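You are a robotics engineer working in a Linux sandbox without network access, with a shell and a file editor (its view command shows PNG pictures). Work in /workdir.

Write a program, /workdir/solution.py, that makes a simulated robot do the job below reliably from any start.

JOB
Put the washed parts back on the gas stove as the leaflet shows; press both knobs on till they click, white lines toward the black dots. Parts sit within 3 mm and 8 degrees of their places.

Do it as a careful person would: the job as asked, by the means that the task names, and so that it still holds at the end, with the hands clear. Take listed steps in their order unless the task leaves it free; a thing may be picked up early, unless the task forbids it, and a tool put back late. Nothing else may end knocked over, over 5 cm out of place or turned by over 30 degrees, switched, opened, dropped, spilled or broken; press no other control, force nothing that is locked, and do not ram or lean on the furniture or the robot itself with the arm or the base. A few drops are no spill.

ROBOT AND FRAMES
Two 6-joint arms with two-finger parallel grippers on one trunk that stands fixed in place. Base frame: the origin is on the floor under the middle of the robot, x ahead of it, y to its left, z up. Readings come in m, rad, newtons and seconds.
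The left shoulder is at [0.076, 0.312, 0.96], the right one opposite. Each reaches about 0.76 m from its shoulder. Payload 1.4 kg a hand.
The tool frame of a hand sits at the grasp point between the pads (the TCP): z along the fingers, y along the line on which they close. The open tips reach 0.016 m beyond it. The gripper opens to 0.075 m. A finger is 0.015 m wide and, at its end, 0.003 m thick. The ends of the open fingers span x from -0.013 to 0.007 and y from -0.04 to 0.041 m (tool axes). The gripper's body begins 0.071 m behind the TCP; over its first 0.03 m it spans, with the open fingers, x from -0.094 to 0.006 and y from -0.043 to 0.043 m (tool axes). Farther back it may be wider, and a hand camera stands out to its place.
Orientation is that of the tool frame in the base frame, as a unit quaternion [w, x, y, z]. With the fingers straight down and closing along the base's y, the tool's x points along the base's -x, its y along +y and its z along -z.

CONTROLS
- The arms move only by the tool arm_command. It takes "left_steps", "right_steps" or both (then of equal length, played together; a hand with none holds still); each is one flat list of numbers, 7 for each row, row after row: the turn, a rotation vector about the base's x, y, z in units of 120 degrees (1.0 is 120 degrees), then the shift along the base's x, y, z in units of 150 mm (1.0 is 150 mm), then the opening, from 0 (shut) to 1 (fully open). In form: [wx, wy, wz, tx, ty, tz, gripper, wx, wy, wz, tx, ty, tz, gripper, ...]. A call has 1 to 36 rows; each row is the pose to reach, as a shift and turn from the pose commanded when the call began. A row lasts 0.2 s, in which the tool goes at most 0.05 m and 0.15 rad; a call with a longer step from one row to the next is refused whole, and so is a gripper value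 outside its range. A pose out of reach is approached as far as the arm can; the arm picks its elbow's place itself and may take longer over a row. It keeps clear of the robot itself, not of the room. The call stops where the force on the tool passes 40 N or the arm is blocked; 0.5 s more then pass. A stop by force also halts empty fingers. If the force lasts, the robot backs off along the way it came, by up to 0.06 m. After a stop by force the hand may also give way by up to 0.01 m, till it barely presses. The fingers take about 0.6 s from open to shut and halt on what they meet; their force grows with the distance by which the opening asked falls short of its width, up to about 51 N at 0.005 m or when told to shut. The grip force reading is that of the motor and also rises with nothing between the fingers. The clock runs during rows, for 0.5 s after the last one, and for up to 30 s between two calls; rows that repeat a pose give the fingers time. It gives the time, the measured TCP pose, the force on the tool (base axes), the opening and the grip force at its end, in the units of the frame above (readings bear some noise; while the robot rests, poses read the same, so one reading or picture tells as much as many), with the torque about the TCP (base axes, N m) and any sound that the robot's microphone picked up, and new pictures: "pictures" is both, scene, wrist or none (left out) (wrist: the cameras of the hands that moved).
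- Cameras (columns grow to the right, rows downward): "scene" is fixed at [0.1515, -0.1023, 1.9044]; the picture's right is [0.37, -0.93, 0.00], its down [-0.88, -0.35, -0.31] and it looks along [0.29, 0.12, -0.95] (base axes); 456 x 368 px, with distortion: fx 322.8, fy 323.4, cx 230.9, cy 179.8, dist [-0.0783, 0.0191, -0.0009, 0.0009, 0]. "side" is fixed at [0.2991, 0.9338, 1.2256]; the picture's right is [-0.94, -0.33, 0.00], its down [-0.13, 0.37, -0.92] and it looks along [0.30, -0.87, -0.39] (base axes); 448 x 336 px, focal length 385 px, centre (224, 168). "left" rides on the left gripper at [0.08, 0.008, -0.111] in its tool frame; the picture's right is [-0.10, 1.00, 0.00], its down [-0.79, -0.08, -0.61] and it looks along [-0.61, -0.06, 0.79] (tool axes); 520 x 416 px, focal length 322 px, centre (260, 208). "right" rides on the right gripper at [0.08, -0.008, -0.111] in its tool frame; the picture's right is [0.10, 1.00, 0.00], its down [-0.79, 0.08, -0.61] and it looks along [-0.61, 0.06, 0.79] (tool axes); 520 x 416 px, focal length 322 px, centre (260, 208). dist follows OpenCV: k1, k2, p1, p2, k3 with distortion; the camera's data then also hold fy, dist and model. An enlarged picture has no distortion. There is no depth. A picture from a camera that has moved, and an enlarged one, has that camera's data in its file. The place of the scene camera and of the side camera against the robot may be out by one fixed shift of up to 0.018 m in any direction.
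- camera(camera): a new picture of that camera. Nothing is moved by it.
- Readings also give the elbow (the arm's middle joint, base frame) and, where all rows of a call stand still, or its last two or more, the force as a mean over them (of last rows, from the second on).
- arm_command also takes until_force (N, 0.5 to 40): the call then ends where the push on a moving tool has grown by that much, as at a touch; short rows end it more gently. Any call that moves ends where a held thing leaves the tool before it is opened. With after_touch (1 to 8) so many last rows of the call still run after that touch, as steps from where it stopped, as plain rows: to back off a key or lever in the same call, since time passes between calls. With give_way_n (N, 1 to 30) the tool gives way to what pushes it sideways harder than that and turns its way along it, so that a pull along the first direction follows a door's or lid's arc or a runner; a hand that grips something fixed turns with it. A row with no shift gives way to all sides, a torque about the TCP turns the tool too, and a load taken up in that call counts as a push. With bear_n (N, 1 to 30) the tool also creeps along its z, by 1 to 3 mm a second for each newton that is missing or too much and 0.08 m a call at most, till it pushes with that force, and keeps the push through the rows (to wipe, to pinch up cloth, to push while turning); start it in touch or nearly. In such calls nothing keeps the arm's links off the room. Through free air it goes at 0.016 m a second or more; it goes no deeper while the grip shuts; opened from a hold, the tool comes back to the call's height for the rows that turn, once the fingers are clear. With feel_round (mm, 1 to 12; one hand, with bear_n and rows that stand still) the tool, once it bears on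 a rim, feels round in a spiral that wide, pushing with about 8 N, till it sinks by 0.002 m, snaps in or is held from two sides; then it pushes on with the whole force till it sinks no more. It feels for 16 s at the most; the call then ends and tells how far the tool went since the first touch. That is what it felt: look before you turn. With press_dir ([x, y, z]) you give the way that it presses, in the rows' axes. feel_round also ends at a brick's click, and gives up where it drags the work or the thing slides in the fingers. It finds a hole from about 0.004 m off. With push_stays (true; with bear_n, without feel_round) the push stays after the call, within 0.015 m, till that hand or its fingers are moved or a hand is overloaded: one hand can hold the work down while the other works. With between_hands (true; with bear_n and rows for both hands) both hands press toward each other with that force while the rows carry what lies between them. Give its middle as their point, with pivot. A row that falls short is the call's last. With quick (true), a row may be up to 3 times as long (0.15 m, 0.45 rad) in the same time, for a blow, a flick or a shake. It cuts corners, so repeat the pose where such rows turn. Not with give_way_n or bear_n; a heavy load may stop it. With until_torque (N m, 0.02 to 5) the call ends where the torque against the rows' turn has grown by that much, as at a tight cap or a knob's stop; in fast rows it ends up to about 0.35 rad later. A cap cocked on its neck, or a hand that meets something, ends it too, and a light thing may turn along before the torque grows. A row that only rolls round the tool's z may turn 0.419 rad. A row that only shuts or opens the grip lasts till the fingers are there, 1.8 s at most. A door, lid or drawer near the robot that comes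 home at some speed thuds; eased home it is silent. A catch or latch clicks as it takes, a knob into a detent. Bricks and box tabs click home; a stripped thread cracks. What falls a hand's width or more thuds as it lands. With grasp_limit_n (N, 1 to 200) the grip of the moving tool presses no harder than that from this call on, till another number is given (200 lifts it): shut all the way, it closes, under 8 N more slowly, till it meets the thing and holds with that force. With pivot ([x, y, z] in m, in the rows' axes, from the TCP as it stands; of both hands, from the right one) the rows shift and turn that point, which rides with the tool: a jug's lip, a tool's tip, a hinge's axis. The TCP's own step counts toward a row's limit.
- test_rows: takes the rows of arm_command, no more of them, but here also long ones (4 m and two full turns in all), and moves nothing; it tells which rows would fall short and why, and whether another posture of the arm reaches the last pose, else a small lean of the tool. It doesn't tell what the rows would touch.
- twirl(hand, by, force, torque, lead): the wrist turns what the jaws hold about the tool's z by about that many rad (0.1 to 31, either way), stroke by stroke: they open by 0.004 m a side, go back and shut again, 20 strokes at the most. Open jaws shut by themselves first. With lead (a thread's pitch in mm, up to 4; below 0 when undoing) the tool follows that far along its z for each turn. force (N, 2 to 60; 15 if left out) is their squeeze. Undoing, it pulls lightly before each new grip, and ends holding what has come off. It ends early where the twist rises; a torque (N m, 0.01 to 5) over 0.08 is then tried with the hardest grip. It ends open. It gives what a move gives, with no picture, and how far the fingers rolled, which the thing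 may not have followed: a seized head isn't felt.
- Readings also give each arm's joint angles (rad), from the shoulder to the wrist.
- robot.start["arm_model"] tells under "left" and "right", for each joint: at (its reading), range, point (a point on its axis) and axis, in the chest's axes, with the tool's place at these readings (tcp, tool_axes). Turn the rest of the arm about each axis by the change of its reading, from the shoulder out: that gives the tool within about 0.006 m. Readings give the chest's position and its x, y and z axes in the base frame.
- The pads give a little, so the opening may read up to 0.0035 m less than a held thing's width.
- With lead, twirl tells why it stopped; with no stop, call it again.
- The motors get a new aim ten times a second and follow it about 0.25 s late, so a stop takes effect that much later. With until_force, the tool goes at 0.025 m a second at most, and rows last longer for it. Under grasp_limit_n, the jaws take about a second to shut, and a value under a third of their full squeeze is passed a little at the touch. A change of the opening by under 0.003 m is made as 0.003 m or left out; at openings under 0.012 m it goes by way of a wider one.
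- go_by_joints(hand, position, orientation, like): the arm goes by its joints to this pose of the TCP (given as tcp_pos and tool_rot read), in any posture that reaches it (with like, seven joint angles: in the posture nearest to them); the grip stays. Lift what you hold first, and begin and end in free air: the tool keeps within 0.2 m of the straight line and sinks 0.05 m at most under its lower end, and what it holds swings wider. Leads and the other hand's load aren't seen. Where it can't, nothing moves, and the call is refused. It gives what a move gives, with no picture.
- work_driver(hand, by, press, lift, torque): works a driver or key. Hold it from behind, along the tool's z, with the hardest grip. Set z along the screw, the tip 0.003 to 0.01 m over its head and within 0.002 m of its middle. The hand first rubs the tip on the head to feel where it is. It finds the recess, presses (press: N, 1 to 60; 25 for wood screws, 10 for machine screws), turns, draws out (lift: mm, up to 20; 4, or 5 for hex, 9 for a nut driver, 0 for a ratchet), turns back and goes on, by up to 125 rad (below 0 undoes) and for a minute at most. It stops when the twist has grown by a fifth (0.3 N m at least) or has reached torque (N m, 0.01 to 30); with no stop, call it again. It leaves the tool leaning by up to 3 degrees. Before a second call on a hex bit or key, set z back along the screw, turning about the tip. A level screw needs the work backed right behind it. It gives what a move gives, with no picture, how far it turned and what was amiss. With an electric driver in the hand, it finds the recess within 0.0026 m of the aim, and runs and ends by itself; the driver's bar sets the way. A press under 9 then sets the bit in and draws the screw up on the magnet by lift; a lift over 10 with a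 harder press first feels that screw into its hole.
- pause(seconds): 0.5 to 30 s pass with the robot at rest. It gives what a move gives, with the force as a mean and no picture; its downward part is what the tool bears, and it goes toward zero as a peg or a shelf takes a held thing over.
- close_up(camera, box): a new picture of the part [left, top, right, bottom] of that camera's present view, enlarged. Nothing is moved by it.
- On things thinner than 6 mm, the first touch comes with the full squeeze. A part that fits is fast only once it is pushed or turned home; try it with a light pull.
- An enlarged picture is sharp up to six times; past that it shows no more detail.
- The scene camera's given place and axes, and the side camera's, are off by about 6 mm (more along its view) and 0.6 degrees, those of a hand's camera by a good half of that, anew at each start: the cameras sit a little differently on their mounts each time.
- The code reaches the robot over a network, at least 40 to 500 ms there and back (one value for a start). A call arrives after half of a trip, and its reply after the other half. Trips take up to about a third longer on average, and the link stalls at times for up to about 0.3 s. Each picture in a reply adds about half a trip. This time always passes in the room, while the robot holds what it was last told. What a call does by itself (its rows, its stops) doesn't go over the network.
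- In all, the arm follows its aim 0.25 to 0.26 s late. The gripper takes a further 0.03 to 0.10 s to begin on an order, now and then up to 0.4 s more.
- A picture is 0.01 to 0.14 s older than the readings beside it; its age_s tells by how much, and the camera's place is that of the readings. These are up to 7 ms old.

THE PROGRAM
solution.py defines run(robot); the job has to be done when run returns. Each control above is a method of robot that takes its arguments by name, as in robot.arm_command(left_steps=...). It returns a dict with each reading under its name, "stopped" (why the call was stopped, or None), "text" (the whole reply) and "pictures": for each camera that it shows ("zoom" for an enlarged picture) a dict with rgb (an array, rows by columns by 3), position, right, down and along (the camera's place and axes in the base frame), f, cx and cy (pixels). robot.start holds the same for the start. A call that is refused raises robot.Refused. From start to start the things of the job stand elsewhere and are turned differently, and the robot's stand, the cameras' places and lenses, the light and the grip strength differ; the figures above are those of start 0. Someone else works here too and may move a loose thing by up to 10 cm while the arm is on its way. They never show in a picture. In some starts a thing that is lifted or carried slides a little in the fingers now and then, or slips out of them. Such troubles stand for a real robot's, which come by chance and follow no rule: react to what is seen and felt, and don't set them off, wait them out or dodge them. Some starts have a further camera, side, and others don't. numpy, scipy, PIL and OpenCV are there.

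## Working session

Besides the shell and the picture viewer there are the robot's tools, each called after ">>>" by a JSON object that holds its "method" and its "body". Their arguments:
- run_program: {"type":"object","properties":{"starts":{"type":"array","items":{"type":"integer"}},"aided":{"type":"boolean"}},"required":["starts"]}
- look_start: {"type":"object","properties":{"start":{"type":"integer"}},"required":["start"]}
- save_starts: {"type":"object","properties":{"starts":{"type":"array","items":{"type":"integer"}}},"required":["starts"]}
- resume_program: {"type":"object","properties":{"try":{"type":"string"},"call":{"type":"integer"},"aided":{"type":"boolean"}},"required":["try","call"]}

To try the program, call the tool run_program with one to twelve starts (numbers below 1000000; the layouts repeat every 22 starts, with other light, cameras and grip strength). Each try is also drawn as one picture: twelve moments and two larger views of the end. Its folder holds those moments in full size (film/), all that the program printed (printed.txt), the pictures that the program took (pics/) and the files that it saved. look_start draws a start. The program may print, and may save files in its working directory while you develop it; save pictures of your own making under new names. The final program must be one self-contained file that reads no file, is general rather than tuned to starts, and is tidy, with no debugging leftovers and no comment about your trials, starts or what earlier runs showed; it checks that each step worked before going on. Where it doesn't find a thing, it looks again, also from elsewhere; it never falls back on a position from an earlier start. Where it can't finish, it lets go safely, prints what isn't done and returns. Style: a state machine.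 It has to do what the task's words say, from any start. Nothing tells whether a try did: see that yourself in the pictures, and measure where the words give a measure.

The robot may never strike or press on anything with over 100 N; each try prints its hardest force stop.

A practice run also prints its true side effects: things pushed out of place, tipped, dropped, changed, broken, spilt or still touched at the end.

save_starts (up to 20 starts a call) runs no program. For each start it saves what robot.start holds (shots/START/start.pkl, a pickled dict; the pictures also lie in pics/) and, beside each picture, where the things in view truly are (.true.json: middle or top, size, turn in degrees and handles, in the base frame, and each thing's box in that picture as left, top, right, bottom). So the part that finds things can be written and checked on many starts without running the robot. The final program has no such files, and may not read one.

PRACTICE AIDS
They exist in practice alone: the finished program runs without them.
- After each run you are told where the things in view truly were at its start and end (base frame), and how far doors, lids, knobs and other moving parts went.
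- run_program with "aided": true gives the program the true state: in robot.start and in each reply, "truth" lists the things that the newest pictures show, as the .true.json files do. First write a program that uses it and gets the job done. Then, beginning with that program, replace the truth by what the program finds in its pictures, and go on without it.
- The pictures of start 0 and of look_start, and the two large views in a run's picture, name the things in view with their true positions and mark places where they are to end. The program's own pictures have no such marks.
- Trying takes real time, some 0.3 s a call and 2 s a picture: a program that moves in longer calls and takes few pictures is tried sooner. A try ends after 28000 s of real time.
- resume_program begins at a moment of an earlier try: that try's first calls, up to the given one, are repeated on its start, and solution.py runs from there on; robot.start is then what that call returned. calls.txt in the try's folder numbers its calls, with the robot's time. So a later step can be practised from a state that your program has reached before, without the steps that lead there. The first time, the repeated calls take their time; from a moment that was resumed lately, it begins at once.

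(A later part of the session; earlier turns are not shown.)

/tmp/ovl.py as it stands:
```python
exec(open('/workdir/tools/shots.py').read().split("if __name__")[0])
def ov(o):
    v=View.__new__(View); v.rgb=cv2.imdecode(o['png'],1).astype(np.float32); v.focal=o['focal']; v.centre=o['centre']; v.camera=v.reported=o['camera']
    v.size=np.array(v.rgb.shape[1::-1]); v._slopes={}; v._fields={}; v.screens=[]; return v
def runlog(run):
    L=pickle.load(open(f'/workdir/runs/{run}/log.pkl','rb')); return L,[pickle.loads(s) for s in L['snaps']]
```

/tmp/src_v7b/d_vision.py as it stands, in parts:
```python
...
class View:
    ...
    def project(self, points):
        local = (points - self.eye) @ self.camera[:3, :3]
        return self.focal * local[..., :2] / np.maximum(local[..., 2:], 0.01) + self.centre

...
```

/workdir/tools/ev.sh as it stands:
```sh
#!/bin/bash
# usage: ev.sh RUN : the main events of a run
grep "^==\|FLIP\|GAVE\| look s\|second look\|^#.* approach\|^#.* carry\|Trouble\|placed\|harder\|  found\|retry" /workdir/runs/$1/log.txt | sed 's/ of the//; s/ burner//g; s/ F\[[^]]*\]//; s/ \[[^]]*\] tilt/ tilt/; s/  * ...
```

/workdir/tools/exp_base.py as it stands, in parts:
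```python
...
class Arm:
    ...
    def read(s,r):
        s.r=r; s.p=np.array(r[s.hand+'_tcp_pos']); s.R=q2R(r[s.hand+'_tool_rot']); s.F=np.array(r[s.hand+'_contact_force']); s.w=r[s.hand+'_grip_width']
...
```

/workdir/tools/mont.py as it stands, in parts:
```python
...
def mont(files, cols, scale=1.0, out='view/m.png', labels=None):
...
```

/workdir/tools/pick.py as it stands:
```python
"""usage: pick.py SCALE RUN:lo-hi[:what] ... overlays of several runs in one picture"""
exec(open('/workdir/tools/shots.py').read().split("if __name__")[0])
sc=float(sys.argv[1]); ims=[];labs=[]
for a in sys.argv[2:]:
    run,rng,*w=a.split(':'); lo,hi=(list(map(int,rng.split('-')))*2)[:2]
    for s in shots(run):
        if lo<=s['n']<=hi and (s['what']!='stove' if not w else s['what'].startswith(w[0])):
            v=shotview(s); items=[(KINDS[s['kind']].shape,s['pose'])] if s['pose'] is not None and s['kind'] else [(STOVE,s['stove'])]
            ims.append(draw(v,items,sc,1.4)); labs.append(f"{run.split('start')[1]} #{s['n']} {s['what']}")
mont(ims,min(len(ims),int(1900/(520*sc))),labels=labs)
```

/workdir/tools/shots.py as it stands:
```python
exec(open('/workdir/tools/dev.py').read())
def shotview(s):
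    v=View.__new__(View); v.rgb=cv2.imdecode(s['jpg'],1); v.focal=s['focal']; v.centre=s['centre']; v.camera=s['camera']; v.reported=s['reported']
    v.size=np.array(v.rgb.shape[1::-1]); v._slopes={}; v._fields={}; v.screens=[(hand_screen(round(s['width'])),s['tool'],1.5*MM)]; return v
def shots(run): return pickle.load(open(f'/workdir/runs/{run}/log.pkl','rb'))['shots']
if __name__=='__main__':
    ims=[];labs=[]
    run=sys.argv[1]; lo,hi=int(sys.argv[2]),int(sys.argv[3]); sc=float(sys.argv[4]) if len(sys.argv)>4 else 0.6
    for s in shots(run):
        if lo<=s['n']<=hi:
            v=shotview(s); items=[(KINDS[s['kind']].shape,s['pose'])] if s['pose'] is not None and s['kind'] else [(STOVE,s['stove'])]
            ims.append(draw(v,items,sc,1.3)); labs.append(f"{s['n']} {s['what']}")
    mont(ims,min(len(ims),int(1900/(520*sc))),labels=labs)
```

>>> {"method": "run_program", "body": {"starts": [1,2,3,5,6,8,12,13,15,16,17,19], "aided": true}}

```text
start 1: the program ran to its end; ended at 1156 s after 680 calls; force stops 0; side effects: none; picture: runs/024_start1/film.png
truly, at the start (base frame, m): large burner body middle [0.552, 0.381, 0.771], turned 0.0 degrees; large burner crown middle [0.432, -0.251, 0.76], turned -126.0 degrees; large burner cap middle [0.465, 0.285, 0.759], turned -90.0 degrees; pan support middle [0.695, 0.372, 0.775], turned 102.0 degrees; small burner body middle [0.548, -0.291, 0.771], turned 0.0 degrees; small burner crown middle [0.476, 0.481, 0.748], turned 140.0 degrees; small burner cap middle [0.448, -0.46, 0.749], turned -147.0 degrees; pan support middle [0.659, -0.338, 0.781], turned -90.0 degrees; gas knob middle [0.54, 0.273, 0.764], turned -20.0 degrees; gas knob middle [0.522, -0.452, 0.76], turned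 165.0 degrees; stove parts board middle [0.576, -0.337, 0.75], turned -90.0 degrees; burner parts board middle [0.58, 0.335, 0.75], turned -90.0 degrees
truly, at the end (base frame, m): large burner body middle [0.612, 0.092, 0.808], turned -90.0 degrees; large burner crown middle [0.62, 0.092, 0.827], turned -151.0 degrees; large burner cap middle [0.62, 0.092, 0.836], turned -32.0 degrees; pan support middle [0.622, 0.091, 0.832], turned 90.0 degrees; small burner body middle [0.613, -0.092, 0.808], turned -88.0 degrees; small burner crown middle [0.622, -0.091, 0.827], turned 63.0 degrees; small burner cap middle [0.623, -0.091, 0.836], turned -34.0 degrees; pan support middle [0.621, -0.092, 0.832], turned -90.0 degrees; gas knob middle [0.499, 0.092, 0.824], turned -90.0 degrees; gas knob middle [0.499, -0.092, 0.824], turned -91.0 degrees
seated XXXXXXXXXX tries 2242112111 rec0 let0 sur0 rec1 let1 sur1 sur2 sur2 rec2 let2 sur2 rec3 let3 sur3 rec6 let6 sur6

start 2: the program ran to its end; ended at 1648 s after 733 calls; force stops 0; side effects: none; picture: runs/024_start2/film.png
truly, at the start (base frame, m): large burner body middle [0.547, 0.239, 0.771], turned 0.0 degrees; large burner crown middle [0.4, -0.489, 0.756], turned -179.0 degrees; large burner cap middle [0.461, 0.143, 0.759], turned -90.0 degrees; pan support middle [0.715, 0.258, 0.775], turned -60.0 degrees; small burner body middle [0.552, -0.439, 0.771], turned 0.0 degrees; small burner crown middle [0.414, 0.296, 0.757], turned 30.0 degrees; small burner cap middle [0.407, -0.566, 0.755], turned -66.0 degrees; pan support middle [0.726, -0.513, 0.775], turned 119.0 degrees; gas knob middle [0.536, 0.131, 0.764], turned -20.0 degrees; gas knob middle [0.512, -0.601, 0.759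], turned -20.0 degrees; burner parts board middle [0.576, 0.193, 0.75], turned -90.0 degrees; stove parts board middle [0.58, -0.485, 0.75], turned -90.0 degrees
truly, at the end (base frame, m): large burner body middle [0.612, -0.058, 0.808], turned -89.0 degrees; large burner crown middle [0.62, -0.058, 0.827], turned 163.0 degrees; large burner cap middle [0.62, -0.058, 0.836], turned -95.0 degrees; pan support middle [0.622, -0.059, 0.832], turned -90.0 degrees; small burner body middle [0.612, -0.242, 0.808], turned -90.0 degrees; small burner crown middle [0.62, -0.242, 0.827], turned -161.0 degrees; small burner cap middle [0.62, -0.243, 0.836], turned 84.0 degrees; pan support middle [0.621, -0.242, 0.832], turned 90.0 degrees; gas knob middle [0.499, -0.058, 0.824], turned -90.0 degrees; gas knob middle [0.499, -0.242, 0.824], turned -90.0 degrees
truly, parts that move: brown carton back bottom flap turns from 90 (shut) to 0 (open) degrees: 0 at the start, 0 to 0 on the way, 0 at the end; brown carton left bottom flap turns from 90 (shut) to 0 (open) degrees: 0 at the start, 0 to 0 on the way, 0 at the end; brown carton front bottom flap turns from 90 (shut) to 0 (open) degrees: 0 at the start, 0 to 0 on the way, 0 at the end; brown carton left wall turns from 90 (shut) to 0 (open) degrees: 2 at the start, 2 to 2 on the way, 2 at the end; brown carton right bottom flap turns from 90 (shut) to 0 (open) degrees: -0 at the start, -0 to -0 on the way, -0 at the end; brown carton back wall turns from 90 (shut) to 0 (open) degrees: 178 at the start, 178 to 178 on the way, 178 at the end
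seated XXXXXXXXXX tries 1112312182 rec3 let3 sur3 rec4 let4 sur4 ret4 sur6 rec8 let8 sur8 sur8 sur8 sur8 sur8 sur8

start 3: the program ran to its end; ended at 1953 s after 863 calls; force stops 0; side effects: none; picture: runs/024_start3/film.png
truly, at the start (base frame, m): large burner body middle [0.548, 0.284, 0.771], turned -1.0 degrees; large burner crown middle [0.429, -0.482, 0.76], turned -138.0 degrees; large burner cap middle [0.454, 0.159, 0.759], turned -90.0 degrees; pan support middle [0.701, 0.26, 0.775], turned 109.0 degrees; small burner body middle [0.552, -0.389, 0.771], turned 0.0 degrees; small burner crown middle [0.413, 0.305, 0.76], turned -19.0 degrees; small burner cap middle [0.419, -0.256, 0.747], turned 167.0 degrees; pan support middle [0.663, -0.435, 0.781], turned -90.0 degrees; gas knob middle [0.535, 0.176, 0.764], turned -21.0 degrees; gas knob middle [0.486, -0.356, 0.764], turned -123.0 degrees; gas stove middle [0.6, -0.1, 0.784], turned -90.0 degrees; burner parts board middle [0.576, 0.237, 0.75], turned -91.0 degrees
truly, at the end (base frame, m): large burner body middle [0.604, -0.011, 0.808], turned -89.0 degrees; large burner crown middle [0.612, -0.011, 0.827], turned -47.0 degrees; large burner cap middle [0.613, -0.011, 0.836], turned -153.0 degrees; pan support middle [0.613, -0.011, 0.832], turned 92.0 degrees; small burner body middle [0.61, -0.194, 0.808], turned -88.0 degrees; small burner crown middle [0.618, -0.194, 0.827], turned -3.0 degrees; small burner cap middle [0.619, -0.193, 0.836], turned 164.0 degrees; pan support middle [0.618, -0.195, 0.832], turned -88.0 degrees; gas knob middle [0.492, -0.014, 0.824], turned -89.0 degrees; gas knob middle [0.445, -0.317, 0.757], turned -45.0 degrees
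GAVE UP gas knob of the right burner
seated XXXXXXXXX. tries 111262113a ret0 ret1 rec3 let3 sur3 rec4 let4 sur4 sur4 rec4 let4 sur4 rec5 let5 sur5 rec8 let8 sur8 rec9 let9 sur9 sur9 sur9 sur9 sur9

start 5: the program ran to its end; ended at 1446 s after 741 calls; force stops 0; side effects: none; picture: runs/024_start5/film.png
truly, at the start (base frame, m): large burner body middle [0.481, 0.254, 0.771], turned -60.0 degrees; large burner crown middle [0.399, -0.337, 0.756], turned 152.0 degrees; large burner cap middle [0.463, 0.153, 0.759], turned 83.0 degrees; pan support middle [0.71, 0.257, 0.775], turned -24.0 degrees; small burner body middle [0.544, -0.391, 0.771], turned -5.0 degrees; small burner crown middle [0.38, 0.273, 0.748], turned 34.0 degrees; small burner cap middle [0.397, -0.545, 0.75], turned 115.0 degrees; pan support middle [0.739, -0.471, 0.775], turned -176.0 degrees; gas knob middle [0.533, 0.167, 0.764], turned -17.0 degrees; gas knob middle [0.696, -0.334, 0.76], turned -7.0 degrees; gas stove middle [0.6, -0.1, 0.784], turned -90.0 degrees; stove parts board middle [0.568, -0.439, 0.75], turned -95.0 degrees; burner parts board middle [0.57, 0.231, 0.75], turned -87.0 degrees
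truly, at the end (base frame, m): large burner body middle [0.612, -0.008, 0.808], turned -90.0 degrees; large burner crown middle [0.621, -0.008, 0.827], turned -98.0 degrees; large burner cap middle [0.621, -0.007, 0.836], turned 70.0 degrees; pan support middle [0.621, -0.008, 0.832], turned -1.0 degrees; small burner body middle [0.613, -0.192, 0.808], turned -90.0 degrees; small burner crown middle [0.621, -0.192, 0.827], turned -22.0 degrees; small burner cap middle [0.621, -0.193, 0.836], turned -158.0 degrees; pan support middle [0.629, -0.233, 0.832], turned -179.0 degrees; gas knob middle [0.533, 0.167, 0.764], turned -17.0 degrees; gas knob middle [0.696, -0.334, 0.76], turned -7.0 degrees
truly, parts that move: brown carton back bottom flap turns from 90 (shut) to 0 (open) degrees: 0 at the start, 0 to 0 on the way, 0 at the end; brown carton left bottom flap turns from 90 (shut) to 0 (open) degrees: 0 at the start, 0 to 0 on the way, 0 at the end; brown carton front bottom flap turns from 90 (shut) to 0 (open) degrees: 0 at the start, 0 to 0 on the way, 0 at the end; brown carton right bottom flap turns from 90 (shut) to 0 (open) degrees: -0 at the start, -0 to -0 on the way, -0 at the end
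GAVE UP pan support of the right burner
seated XXXXXXX... tries 2321221a00 rec0 let0 sur0 rec1 let1 sur1 rec2 let2 sur2 rec4 let4 sur4 rec5 let5 sur5 rec7 let7 sur7 sur7 sur7 sur7 sur7 sur7 sur7 sur7

start 6: the program ran to its end; ended at 1218 s after 574 calls; force stops 0; side effects: none; picture: runs/024_start6/film.png
truly, at the start (base frame, m): large burner body middle [0.568, 0.481, 0.759], turned 166.0 degrees; large burner crown middle [0.526, -0.417, 0.76], turned -109.0 degrees; large burner cap middle [0.465, 0.285, 0.759], turned -90.0 degrees; pan support middle [0.693, 0.314, 0.775], turned 175.0 degrees; small burner body middle [0.533, -0.287, 0.771], turned 0.0 degrees; small burner crown middle [0.444, 0.392, 0.76], turned -123.0 degrees; small burner cap middle [0.432, -0.353, 0.759], turned 143.0 degrees; pan support middle [0.704, -0.377, 0.775], turned 101.0 degrees; gas knob middle [0.54, 0.273, 0.764], turned -20.0 degrees; gas knob middle [0.426, -0.455, 0.758], turned -171.0 degrees; stove parts board middle [0.561, -0.333, 0.75], turned -90.0 degrees; burner parts board middle [0.58, 0.335, 0.75], turned -90.0 degrees
truly, at the end (base frame, m): large burner body middle [0.612, 0.091, 0.808], turned -90.0 degrees; large burner crown middle [0.62, 0.091, 0.827], turned -64.0 degrees; large burner cap middle [0.62, 0.09, 0.836], turned -169.0 degrees; pan support middle [0.673, 0.196, 0.808], turned 163.0 degrees; small burner body middle [0.612, -0.093, 0.808], turned -90.0 degrees; small burner crown middle [0.62, -0.093, 0.827], turned -112.0 degrees; small burner cap middle [0.621, -0.093, 0.836], turned 123.0 degrees; pan support middle [0.704, -0.377, 0.775], turned 101.0 degrees; gas knob middle [0.54, 0.273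, 0.764], turned -20.0 degrees; gas knob middle [0.426, -0.455, 0.758], turned -171.0 degrees
GAVE UP pan support of the left burner
seated XXXXXX.... tries 212221a000 rec0 let0 sur0 rec2 let2 sur2 rec3 let3 sur3 sur4 sur6 rec6 let6 sur6 sur6 sur6 sur6 sur6 sur6 sur6 sur6

start 8: the program ran to its end; ended at 937 s after 399 calls; force stops 0; side effects: none; picture: runs/024_start8/film.png
truly, at the start (base frame, m): large burner body middle [0.547, 0.417, 0.759], turned -74.0 degrees; large burner crown middle [0.436, -0.347, 0.76], turned 106.0 degrees; large burner cap middle [0.463, 0.299, 0.759], turned 98.0 degrees; pan support middle [0.714, 0.309, 0.775], turned 20.0 degrees; small burner body middle [0.552, -0.338, 0.771], turned 0.0 degrees; small burner crown middle [0.38, 0.305, 0.748], turned -83.0 degrees; small burner cap middle [0.438, -0.485, 0.759], turned -45.0 degrees; pan support middle [0.748, -0.427, 0.775], turned -21.0 degrees; gas knob middle [0.532, 0.285, 0.764], turned 167.0 degrees; gas knob middle [0.535, -0.516, 0.752], turned -89.0 degrees; stove parts board middle [0.58, -0.385, 0.75], turned -90.0 degrees; burner parts board middle [0.568, 0.28, 0.75], turned -94.0 degrees
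truly, at the end (base frame, m): large burner body middle [0.612, 0.043, 0.808], turned -90.0 degrees; large burner crown middle [0.585, -0.035, 0.818], turned 92.0 degrees; large burner cap middle [0.463, 0.299, 0.759], turned 98.0 degrees; pan support middle [0.714, 0.309, 0.775], turned 20.0 degrees; small burner body middle [0.613, -0.141, 0.808], turned -91.0 degrees; small burner crown middle [0.38, 0.305, 0.748], turned -83.0 degrees; small burner cap middle [0.438, -0.485, 0.759], turned -45.0 degrees; pan support middle [0.748, -0.427, 0.775], turned -21.0 degrees; gas knob middle [0.532, 0.285, 0.764], turned 167.0 degrees; gas knob middle [0.535, -0.516, 0.752], turned -89.0 degrees
GAVE UP large burner crown of the left burner
seated XX........ tries 22a0000000 rec0 let0 sur0 rec1 let1 sur1 ret1 rec2 let2 sur2 sur2 sur2 sur2 sur2 sur2 sur2 sur2 sur2 sur2

start 12: the program ran to its end; ended at 1622 s after 727 calls; force stops 0; side effects: none; picture: runs/024_start12/film.png
truly, at the start (base frame, m): large burner body middle [0.458, 0.373, 0.76], turned -88.0 degrees; large burner crown middle [0.401, -0.161, 0.748], turned 52.0 degrees; large burner cap middle [0.462, 0.19, 0.759], turned -92.0 degrees; pan support middle [0.624, 0.316, 0.776], turned 7.0 degrees; small burner body middle [0.552, -0.388, 0.771], turned 0.0 degrees; small burner crown middle [0.419, 0.032, 0.748], turned -3.0 degrees; small burner cap middle [0.45, -0.554, 0.752], turned 172.0 degrees; pan support middle [0.703, -0.501, 0.775], turned -179.0 degrees; gas knob middle [0.536, 0.175, 0.764], turned -22.0 degrees; gas knob middle [0.415, -0.306, 0.752], turned -71.0 degrees; stove parts board middle [0.58, -0.435, 0.75], turned -90.0 degrees
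truly, at the end (base frame, m): large burner body middle [0.613, -0.009, 0.808], turned -89.0 degrees; large burner crown middle [0.622, -0.008, 0.827], turned 135.0 degrees; large burner cap middle [0.622, -0.008, 0.836], turned -125.0 degrees; pan support middle [0.622, -0.008, 0.832], turned 0.0 degrees; small burner body middle [0.613, -0.192, 0.808], turned -90.0 degrees; small burner crown middle [0.622, -0.192, 0.827], turned 5.0 degrees; small burner cap middle [0.623, -0.192, 0.836], turned -85.0 degrees; pan support middle [0.62, -0.192, 0.832], turned -180.0 degrees; gas knob middle [0.499, -0.008, 0.824], turned -90.0 degrees; gas knob middle [0.499, -0.192, 0.824], turned -90.0 degrees
seated XXXXXXXXXX tries 2221222212 rec0 let0 sur0 rec1 let1 sur1 ret1 rec2 let2 sur2 rec4 let4 sur4 rec5 let5 sur5 rec6 let6 sur6 rec7 let7 sur7 rec9 let9 sur9

start 13: the program ran to its end; ended at 1422 s after 685 calls; force stops 0; side effects: none; picture: runs/024_start13/film.png
truly, at the start (base frame, m): large burner body middle [0.554, 0.456, 0.759], turned 110.0 degrees; large burner crown middle [0.4, -0.179, 0.748], turned 149.0 degrees; large burner cap middle [0.461, 0.278, 0.759], turned -91.0 degrees; pan support middle [0.722, 0.35, 0.775], turned -41.0 degrees; small burner body middle [0.562, -0.326, 0.771], turned 4.0 degrees; small burner crown middle [0.435, 0.439, 0.757], turned -116.0 degrees; small burner cap middle [0.49, -0.486, 0.747], turned -11.0 degrees; pan support middle [0.745, -0.38, 0.775], turned -41.0 degrees; gas knob middle [0.532, 0.291, 0.764], turned -56.0 degrees; gas knob middle [0.483, -0.406, 0.764], turned 15.0 degrees; stove parts board middle [0.58, -0.335, 0.75], turned -90.0 degrees; burner parts board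 middle [0.577, 0.325, 0.75], turned -91.0 degrees
truly, at the end (base frame, m): large burner body middle [0.612, 0.092, 0.808], turned -89.0 degrees; large burner crown middle [0.62, 0.093, 0.827], turned -154.0 degrees; large burner cap middle [0.62, 0.092, 0.836], turned -136.0 degrees; pan support middle [0.691, 0.266, 0.808], turned -34.0 degrees; small burner body middle [0.612, -0.092, 0.808], turned -90.0 degrees; small burner crown middle [0.621, -0.092, 0.827], turned 163.0 degrees; small burner cap middle [0.621, -0.091, 0.836], turned -44.0 degrees; pan support middle [0.745, -0.38, 0.775], turned -41.0 degrees; gas knob middle [0.532, 0.291, 0.764], turned -56.0 degrees; gas knob middle [0.483, -0.406, 0.764], turned 15.0 degrees
GAVE UP pan support of the left burner
seated XXXXXX.... tries 211223a000 rec3 let3 sur3 rec4 let4 sur4 sur5 rec5 let5 sur5 rec6 let6 sur6 sur6 sur6 sur6 sur6 sur6 sur6 sur6 sur6 sur6

start 15: the program ran to its end; ended at 1248 s after 641 calls; force stops 0; side effects: none; picture: runs/024_start15/film.png
truly, at the start (base frame, m): large burner body middle [0.554, 0.372, 0.759], turned -167.0 degrees; large burner crown middle [0.409, -0.298, 0.748], turned 177.0 degrees; large burner cap middle [0.516, 0.151, 0.759], turned 130.0 degrees; pan support middle [0.726, 0.284, 0.775], turned 43.0 degrees; small burner body middle [0.552, -0.388, 0.771], turned 0.0 degrees; small burner crown middle [0.432, 0.35, 0.754], turned -102.0 degrees; small burner cap middle [0.507, -0.499, 0.759], turned 158.0 degrees; pan support middle [0.699, -0.532, 0.775], turned 129.0 degrees; gas knob middle [0.532, 0.238, 0.764], turned 90.0 degrees; gas knob middle [0.398, -0.494, 0.758], turned 36.0 degrees; gas stove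 middle [0.6, -0.1, 0.784], turned -90.0 degrees; burner parts board middle [0.577, 0.233, 0.75], turned -88.0 degrees
truly, at the end (base frame, m): large burner body middle [0.612, -0.008, 0.808], turned -89.0 degrees; large burner crown middle [0.621, -0.008, 0.827], turned 132.0 degrees; large burner cap middle [0.622, -0.008, 0.836], turned 167.0 degrees; pan support middle [0.621, -0.009, 0.832], turned 0.0 degrees; small burner body middle [0.612, -0.192, 0.808], turned -91.0 degrees; small burner crown middle [0.62, -0.193, 0.827], turned 166.0 degrees; small burner cap middle [0.621, -0.193, 0.836], turned -145.0 degrees; pan support middle [0.622, -0.192, 0.832], turned -180.0 degrees; gas knob middle [0.499, -0.008, 0.824], turned -89.0 degrees; gas knob middle [0.499, -0.192, 0.824], turned -90.0 degrees
seated XXXXXXXXXX tries 2212212111 rec0 let0 sur0 rec1 let1 sur1 rec4 let4 sur4 rec6 let6 sur6 ret9

start 16: the program ran to its end; ended at 1086 s after 609 calls; force stops 0; side effects: none; picture: runs/024_start16/film.png
truly, at the start (base frame, m): large burner body middle [0.551, 0.34, 0.771], turned 2.0 degrees; large burner crown middle [0.48, -0.3, 0.76], turned 177.0 degrees; large burner cap middle [0.468, 0.241, 0.759], turned -88.0 degrees; pan support middle [0.718, 0.371, 0.775], turned 147.0 degrees; small burner body middle [0.552, -0.339, 0.771], turned 0.0 degrees; small burner crown middle [0.418, 0.106, 0.748], turned -14.0 degrees; small burner cap middle [0.399, -0.116, 0.747], turned -72.0 degrees; pan support middle [0.711, -0.412, 0.775], turned -170.0 degrees; gas knob middle [0.541, 0.257, 0.764], turned -141.0 degrees; gas knob middle [0.447, -0.382, 0.764], turned 40.0 degrees; stove parts board middle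 [0.58, -0.385, 0.75], turned -90.0 degrees
truly, at the end (base frame, m): large burner body middle [0.612, 0.042, 0.808], turned -90.0 degrees; large burner crown middle [0.621, 0.042, 0.827], turned -177.0 degrees; large burner cap middle [0.62, 0.042, 0.836], turned -50.0 degrees; pan support middle [0.621, 0.042, 0.832], turned 180.0 degrees; small burner body middle [0.613, -0.141, 0.808], turned -89.0 degrees; small burner crown middle [0.622, -0.141, 0.827], turned -29.0 degrees; small burner cap middle [0.623, -0.141, 0.836], turned -14.0 degrees; pan support middle [0.622, -0.143, 0.832], turned 180.0 degrees; gas knob middle [0.499, 0.042, 0.824], turned -90.0 degrees; gas knob middle [0.499, -0.142, 0.824], turned -90.0 degrees
truly, parts that move: brown carton left bottom flap turns from 90 (shut) to 0 (open) degrees: 0 at the start, 0 to 0 on the way, 0 at the end; brown carton front bottom flap turns from 90 (shut) to 0 (open) degrees: 0 at the start, 0 to 0 on the way, 0 at the end; brown carton back bottom flap turns from 90 (shut) to 0 (open) degrees: 0 at the start, 0 to 0 on the way, 0 at the end
seated XXXXXXXXXX tries 2121221221 rec0 let0 sur0 rec2 let2 sur2 rec4 let4 sur4 rec5 let5 sur5 rec7 let7 sur7 rec8 let8 sur8

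start 17: the program ran to its end; ended at 1119 s after 689 calls; force stops 0; side effects: none; picture: runs/024_start17/film.png
truly, at the start (base frame, m): large burner body middle [0.532, 0.425, 0.759], turned 100.0 degrees; large burner crown middle [0.405, -0.367, 0.757], turned 176.0 degrees; large burner cap middle [0.464, 0.237, 0.759], turned -86.0 degrees; pan support middle [0.658, 0.3, 0.781], turned -86.0 degrees; small burner body middle [0.552, -0.338, 0.771], turned 0.0 degrees; small burner crown middle [0.415, 0.105, 0.748], turned -73.0 degrees; small burner cap middle [0.416, -0.211, 0.747], turned 77.0 degrees; pan support middle [0.7, -0.424, 0.775], turned -163.0 degrees; gas knob middle [0.54, 0.23, 0.764], turned -16.0 degrees; gas knob middle [0.473, -0.436, 0.764], turned 37.0 degrees; stove parts board middle [0.58, -0.385, 0.75], turned -90.0 degrees
truly, at the end (base frame, m): large burner body middle [0.612, 0.042, 0.808], turned -90.0 degrees; large burner crown middle [0.621, 0.042, 0.827], turned -68.0 degrees; large burner cap middle [0.622, 0.042, 0.836], turned -132.0 degrees; pan support middle [0.621, 0.042, 0.832], turned -90.0 degrees; small burner body middle [0.612, -0.142, 0.808], turned -90.0 degrees; small burner crown middle [0.619, -0.142, 0.827], turned -59.0 degrees; small burner cap middle [0.619, -0.143, 0.836], turned 123.0 degrees; pan support middle [0.622, -0.143, 0.832], turned -180.0 degrees; gas knob middle [0.499, 0.042, 0.824], turned -91.0 degrees; gas knob middle [0.499, -0.142, 0.824], turned -89.0 degrees
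seated XXXXXXXXXX tries 2211212222 rec1 let1 sur1 rec4 let4 sur4 rec6 let6 sur6 rec7 let7 sur7 rec8 let8 sur8 ret8 ret8 rec9 let9 sur9

start 19: the program ran to its end; ended at 1364 s after 576 calls; force stops 0; side effects: none; picture: runs/024_start19/film.png
truly, at the start (base frame, m): large burner body middle [0.46, 0.346, 0.759], turned -178.0 degrees; large burner crown middle [0.441, -0.624, 0.748], turned 81.0 degrees; large burner cap middle [0.465, 0.135, 0.759], turned -90.0 degrees; pan support middle [0.691, 0.148, 0.775], turned 0.0 degrees; small burner body middle [0.536, -0.509, 0.771], turned 4.0 degrees; small burner crown middle [0.574, 0.33, 0.748], turned -44.0 degrees; small burner cap middle [0.534, -0.637, 0.747], turned -99.0 degrees; pan support middle [0.682, -0.509, 0.781], turned -105.0 degrees; gas knob middle [0.54, 0.135, 0.764], turned 109.0 degrees; gas knob middle [0.428, -0.51, 0.764], turned 132.0 degrees; stove parts board middle [0.58, -0.485, 0.75], turned -90.0 degrees; burner parts board middle [0.58, 0.185, 0.75], turned -90.0 degrees
truly, at the end (base frame, m): large burner body middle [0.613, -0.059, 0.808], turned -90.0 degrees; large burner crown middle [0.621, -0.059, 0.827], turned 126.0 degrees; large burner cap middle [0.622, -0.06, 0.836], turned -27.0 degrees; pan support middle [0.687, 0.165, 0.775], turned 2.0 degrees; small burner body middle [0.612, -0.241, 0.808], turned -90.0 degrees; small burner crown middle [0.621, -0.241, 0.827], turned -148.0 degrees; small burner cap middle [0.592, -0.36, 0.754], turned 60.0 degrees; pan support middle [0.682, -0.509, 0.781], turned -105.0 degrees; gas knob middle [0.536, 0.155, 0.764], turned 155.0 degrees; gas knob middle [0.428, -0.51, 0.764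], turned 132.0 degrees
GAVE UP small burner cap of the right burner
seated XXXXX..... tries 21242a0000 rec0 let0 sur0 rec2 let2 sur2 rec3 let3 sur3 rec3 let3 sur3 rec4 let4 sur4 ret4 rec5 let5 sur5 sur5 sur5 sur5 sur5 sur5
```

```bash
cd /workdir; sed -i 's/|FLIP\\/|FLIP\\|DROP\\/' tools/ev.sh; grep -c DROP runs/024*/log.txt | awk -F: '{s+=$2} END{print s}'; for r in 5 6 13; do echo "--- $r"; tools/ev.sh 024_start$r 100 | tac | sed '/DROP/q' | tac | grep -v "found gas\|Trouble" | head -16; done
```

```text
57
--- 5
DROP at row 11 of 14 [ 0.572 -0.195 0.896]
 searching harder for pan support
 found pan support right s0.00 m140 c140 t0 [ 70. -135. -1.]
== pan support right right t903
 #528 look s0.37 m62 tilt12
 searching harder for pan support
 found pan support right s0.00 m140 c140 t0 [ 70. -135. -1.]
== pan support right right t944
 #544 look s0.26 m-17 tilt8
 searching harder for pan support
 found pan support right s0.00 m140 c140 t0 [ 70. -135. -1.]
== pan support right right t1036
 #569 look s0.31 m29 tilt5
 searching harder for pan support
 found pan support right s0.00 m140 c140 t0 [ 70. -135. -1.]
== pan support right right t1093
--- 6
DROP at row 8 of 15 [0.602 0.129 0.926]
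 searching harder for pan support
 found pan support left s0.00 m140 c140 t0 [ 99. 182. -1.]
 found pan support right s0.77 m901 c901 t3 [ 88. -377. -65.]
== pan support left left t794
 #431 look s0.14 m-163 tilt9
 searching harder for pan support
 found pan support left s0.00 m140 c140 t0 [ 99. 182. -1.]
 found pan support right s0.77 m901 c900 t3 [ 88. -377. -65.]
== pan support left left t834
 #444 look s0.17 m-162 tilt5
 searching harder for pan support
 found pan support left s0.00 m140 c140 t0 [ 99. 182. -1.]
 found pan support right s0.77 m902 c901 t3 [ 88. -377. -65.]
== pan support left left t916
 #466 look s0.16 m-158 tilt2
--- 13
DROP at row 6 of 22 [0.635 0.274 0.908]
 searching harder for pan support
 found pan support left s0.00 m140 c140 t0 [111. 231. -1.]
 found pan support right s0.68 m686 c685 t5 [ 117. -379. -62.]
== pan support left left t852
 #471 look s0.13 m-174 tilt10
 searching harder for pan support
 found pan support left s0.00 m140 c140 t0 [111. 231. -1.]
 found pan support right s0.68 m684 c683 t5 [ 117. -379. -62.]
== pan support left left t894
 #487 look s0.11 m-179 tilt1
 searching harder for pan support
 found pan support left s0.00 m140 c140 t0 [111. 231. -1.]
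 found pan support right s0.68 m685 c684 t5 [ 117. -379. -62.]
== pan support left left t981
 #512 look s0.11 m-171 tilt9
```

```bash
cd /workdir && cat > /tmp/q5.py <<'EOF'
exec(open('/tmp/ovl.py').read())
ims=[];labs=[]
for run,xy,after in (('024_start5',(0.63,-0.23),515),('024_start6',(0.67,0.196),420),('024_start13',(0.69,0.266),460),('024_start8',(0.585,-0.035),9999),('024_start19',(0.592,-0.36),9999),('024_start3',(0.445,-0.317),9999)):
    L,sn=runlog(run); o=next((o for o in L['overviews'] if o['n']>after),L['overviews'][-1]); v=ov(o)
    c=v.project(np.array([*xy,0.8])); im=np.clip(255*(v.rgb[:,:,::-1]/255)**(1/1.3),0,255).astype(np.uint8)
    M=np.array([[1.9,0,300-1.9*c[0]],[0,1.9,280-1.9*c[1]]]); ims.append(cv2.warpAffine(im,M,(600,560),flags=cv2.INTER_CUBIC)); labs.append(f"{run} #{o['n']}")
mont(ims,3,labels=labs)
EOF
rm -f view/m.png; python /tmp/q5.py
```

```text
(no output)
```

View /workdir/view/m.png

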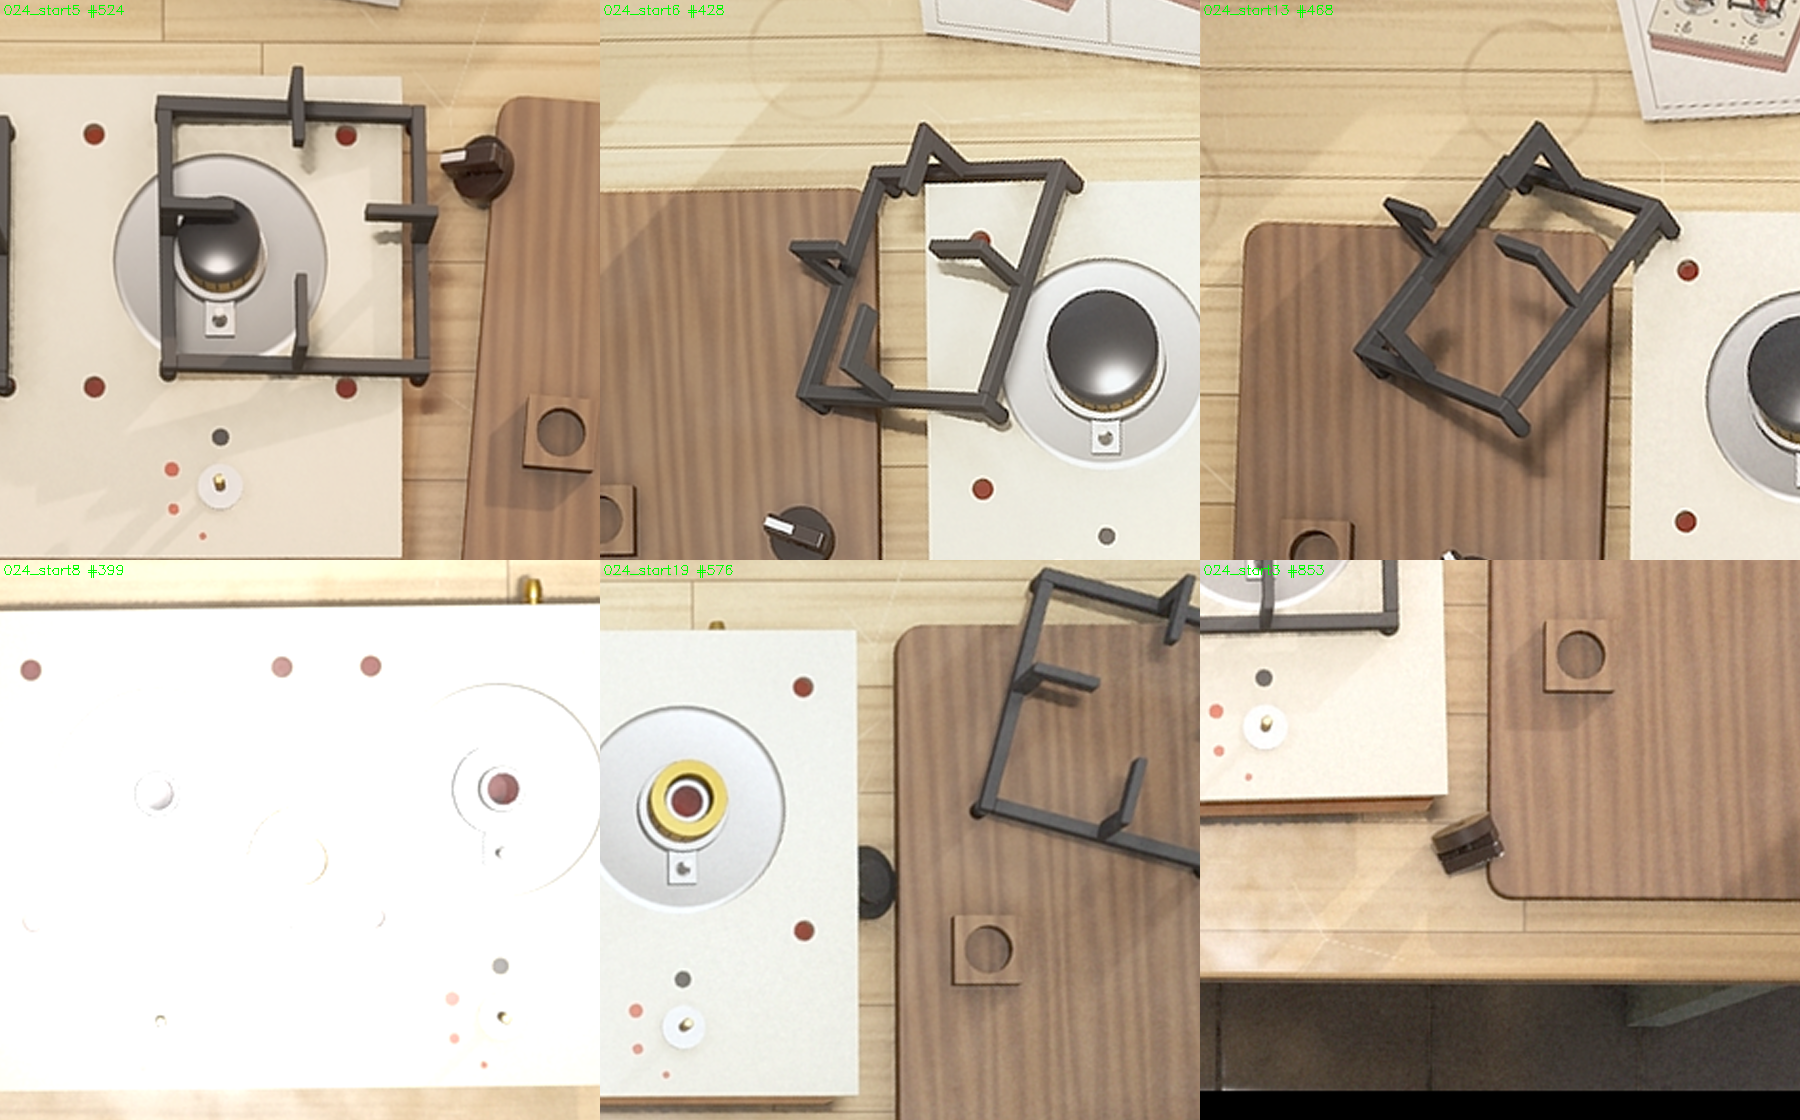

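```bash
cd /workdir && for r in 8 19 3 2; do echo "--- $r"; tools/ev.sh 024_start$r 100 | tac | sed '/DROP/q' | tac | awk '/==/{if(!k){k=$2" "$3}} {print}' | grep -v "Trouble\|harder" | awk -v r=$r 'BEGIN{w["8"]="large crown";w["19"]="small cap";w["3"]="gas knob right";w["2"]="gas knob left"} !/found/ || index($0,w[r])' | head -26; done
```

```text
--- 8
DROP at row 14 of 20 [0.604 0.016 0.87 ]
 found large crown left s0.52 m60 c7 t66 [ 2. -506. -43.]
== large crown left right t430
 #238 look s0.76 m37 tilt108
 found large crown left s0.16 m5 c4 t9 [ -66. -280. -54.]
== large crown left right t480
 #254 look s0.21 m2 tilt136
 found large crown left s0.00 m42 c0 t0 [-12. 69. -0.]
== large crown left left t530
 #271 look s0.19 m11 tilt180
 found large crown left s0.53 m61 c-17 t66 [ 2. -506. -43.]
== large crown left right t582
 #287 look s0.75 m35 tilt107
 found large crown left s0.79 m35 c-19 t79 [142. 341. -41.]
== large crown left left t688
 #313 look s0.52 m10 tilt160
 found large crown left s0.41 m33 c-20 t65 [ 189. -359. -43.]
== large crown left right t707
 #329 look s0.15 m3 tilt13
 found large crown left s0.16 m6 c-21 t9 [ -66. -280. -54.]
== large crown left right t760
 #345 look s0.59 m27 tilt123
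 found large crown left s0.38 m31 c-21 t60 [ 151. -436. -45.]
== large crown left right t862
 #370 look s0.52 m34 tilt170
 found large crown left s0.48 m32 c-22 t81 [-129. 211. -41.]
--- 19
DROP at row 9 of 16 [ 0.601 -0.328 0.847]
 found small cap right s0.85 m65 c28 t110 [139. 335. -47.]
== small cap right left t972
 #456 look s0.74 m54 tilt24
 found small cap right s0.00 m26 c26 t0 [ -33. -213. -55.]
== small cap right right t1027
 #470 look s0.76 m42 tilt121
 found small cap right s0.84 m65 c28 t110 [140. 259. -47.]
== small cap right left t1081
 #484 look s0.57 m38 tilt20
#484 approach g1 lean70 w74.9 c8.3 tw0
 #487 second look s0.67 m34 tilt167
#488 approach g2 lean120 w54.0 c23.7 tw0
== small cap right left t1162
 #502 look s0.45 m29 tilt18
#502 approach g1 lean60 w74.9 c5.7 tw0
== small cap right left t1186
 #514 look s0.39 m25 tilt141
 found small cap right s0.56 m61 c50 t102 [135. 256. -47.]
== small cap right left t1258
 #537 look s0.64 m41 tilt13
#537 approach g0 lean70 w74.5 c7.5 tw0
== small cap right left t1286
 #551 look s0.58 m43 tilt165
 found small cap right s0.52 m50 c38 t98 [ 33. 383. -33.]
== small cap right left t1303
--- 3
DROP at row 3 of 9 [ 0.49 -0.25 0.849]
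 found gas knob right s0.00 m30 c30 t0 [-176. -209. -70.]
== gas knob right right t1335
 #718 look s0.72 m81 tilt103
 found gas knob right s0.00 m29 c29 t0 [-166. 157. -0.]
== gas knob right right t1359
 #731 look s0.49 m17 tilt132
 found gas knob right s0.00 m28 c28 t0 [-166. 121. -0.]
== gas knob right right t1423
 #744 look s0.52 m11 tilt121
 found gas knob right s0.00 m27 c27 t0 [-166. 84. -0.]
== gas knob right right t1489
 #758 look s0.43 m0 tilt75
 found gas knob right s0.40 m25 c16 t52 [-73. 389. -40.]
== gas knob right left t1560
 #772 look s0.35 m8 tilt166
 found gas knob right s0.00 m30 c12 t0 [-176. -209. -70.]
== gas knob right right t1620
 #785 look s0.62 m62 tilt104
 found gas knob right s0.00 m29 c11 t0 [-166. 157. -0.]
== gas knob right right t1728
 #807 look s0.36 m5 tilt41
 found gas knob right s0.40 m20 c12 t43 [ -72. -273. -45.]
== gas knob right right t1808
 #830 look s0.33 m-5 tilt143
 found gas knob right s0.00 m28 c10 t0 [-166. 121. -0.]
--- 2
DROP at row 3 of 13 [0.518 0.034 0.872]
 found gas knob left s0.53 m46 c41 t24 [-94. 233. -59.]
== gas knob left right t965
 #492 look s0.38 m7 tilt34
 found gas knob left s0.57 m41 c38 t166 [-107. 208. 8.]
== gas knob left left t1022
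 #510 look s0.42 m8 tilt56
 found gas knob left s0.00 m29 c29 t0 [ 71. 443. -57.]
== gas knob left left t1146
 #536 look s0.32 m-2 tilt5
 found gas knob left s0.00 m28 c28 t0 [ -0. -45. -0.]
== gas knob left right t1174
 #553 look s0.56 m26 tilt45
 found gas knob left s0.00 m27 c27 t0 [ 81. -326. -55.]
== gas knob left right t1245
 #569 look s0.43 m20 tilt29
 found gas knob left s0.69 m46 c25 t165 [-98. 224. -34.]
== gas knob left left t1309
 #585 look s0.73 m93 tilt36
#585 approach g3 lean60 w74.8 c8.6 tw0
#596 carry g3 lean62 w34.8 
== gas knob left right t1419
 #614 look s0.75 m114 tilt0
#614 approach g0 lean20 w74.6 c0.0 tw0
#624 carry g0 lean20 w10.4 
 #653 placed s0.70 m89 tilt0
```

```bash
cd /workdir && rm -f view/m.png; python tools/pick.py 0.72 024_start19:456:look 024_start19:470:look 024_start19:484-490: 024_start3:718:look 024_start3:785:look 024_start8:271:look 024_start2:492:look 024_start2:510:look 024_start2:585:look
```

```text
(no output)
```

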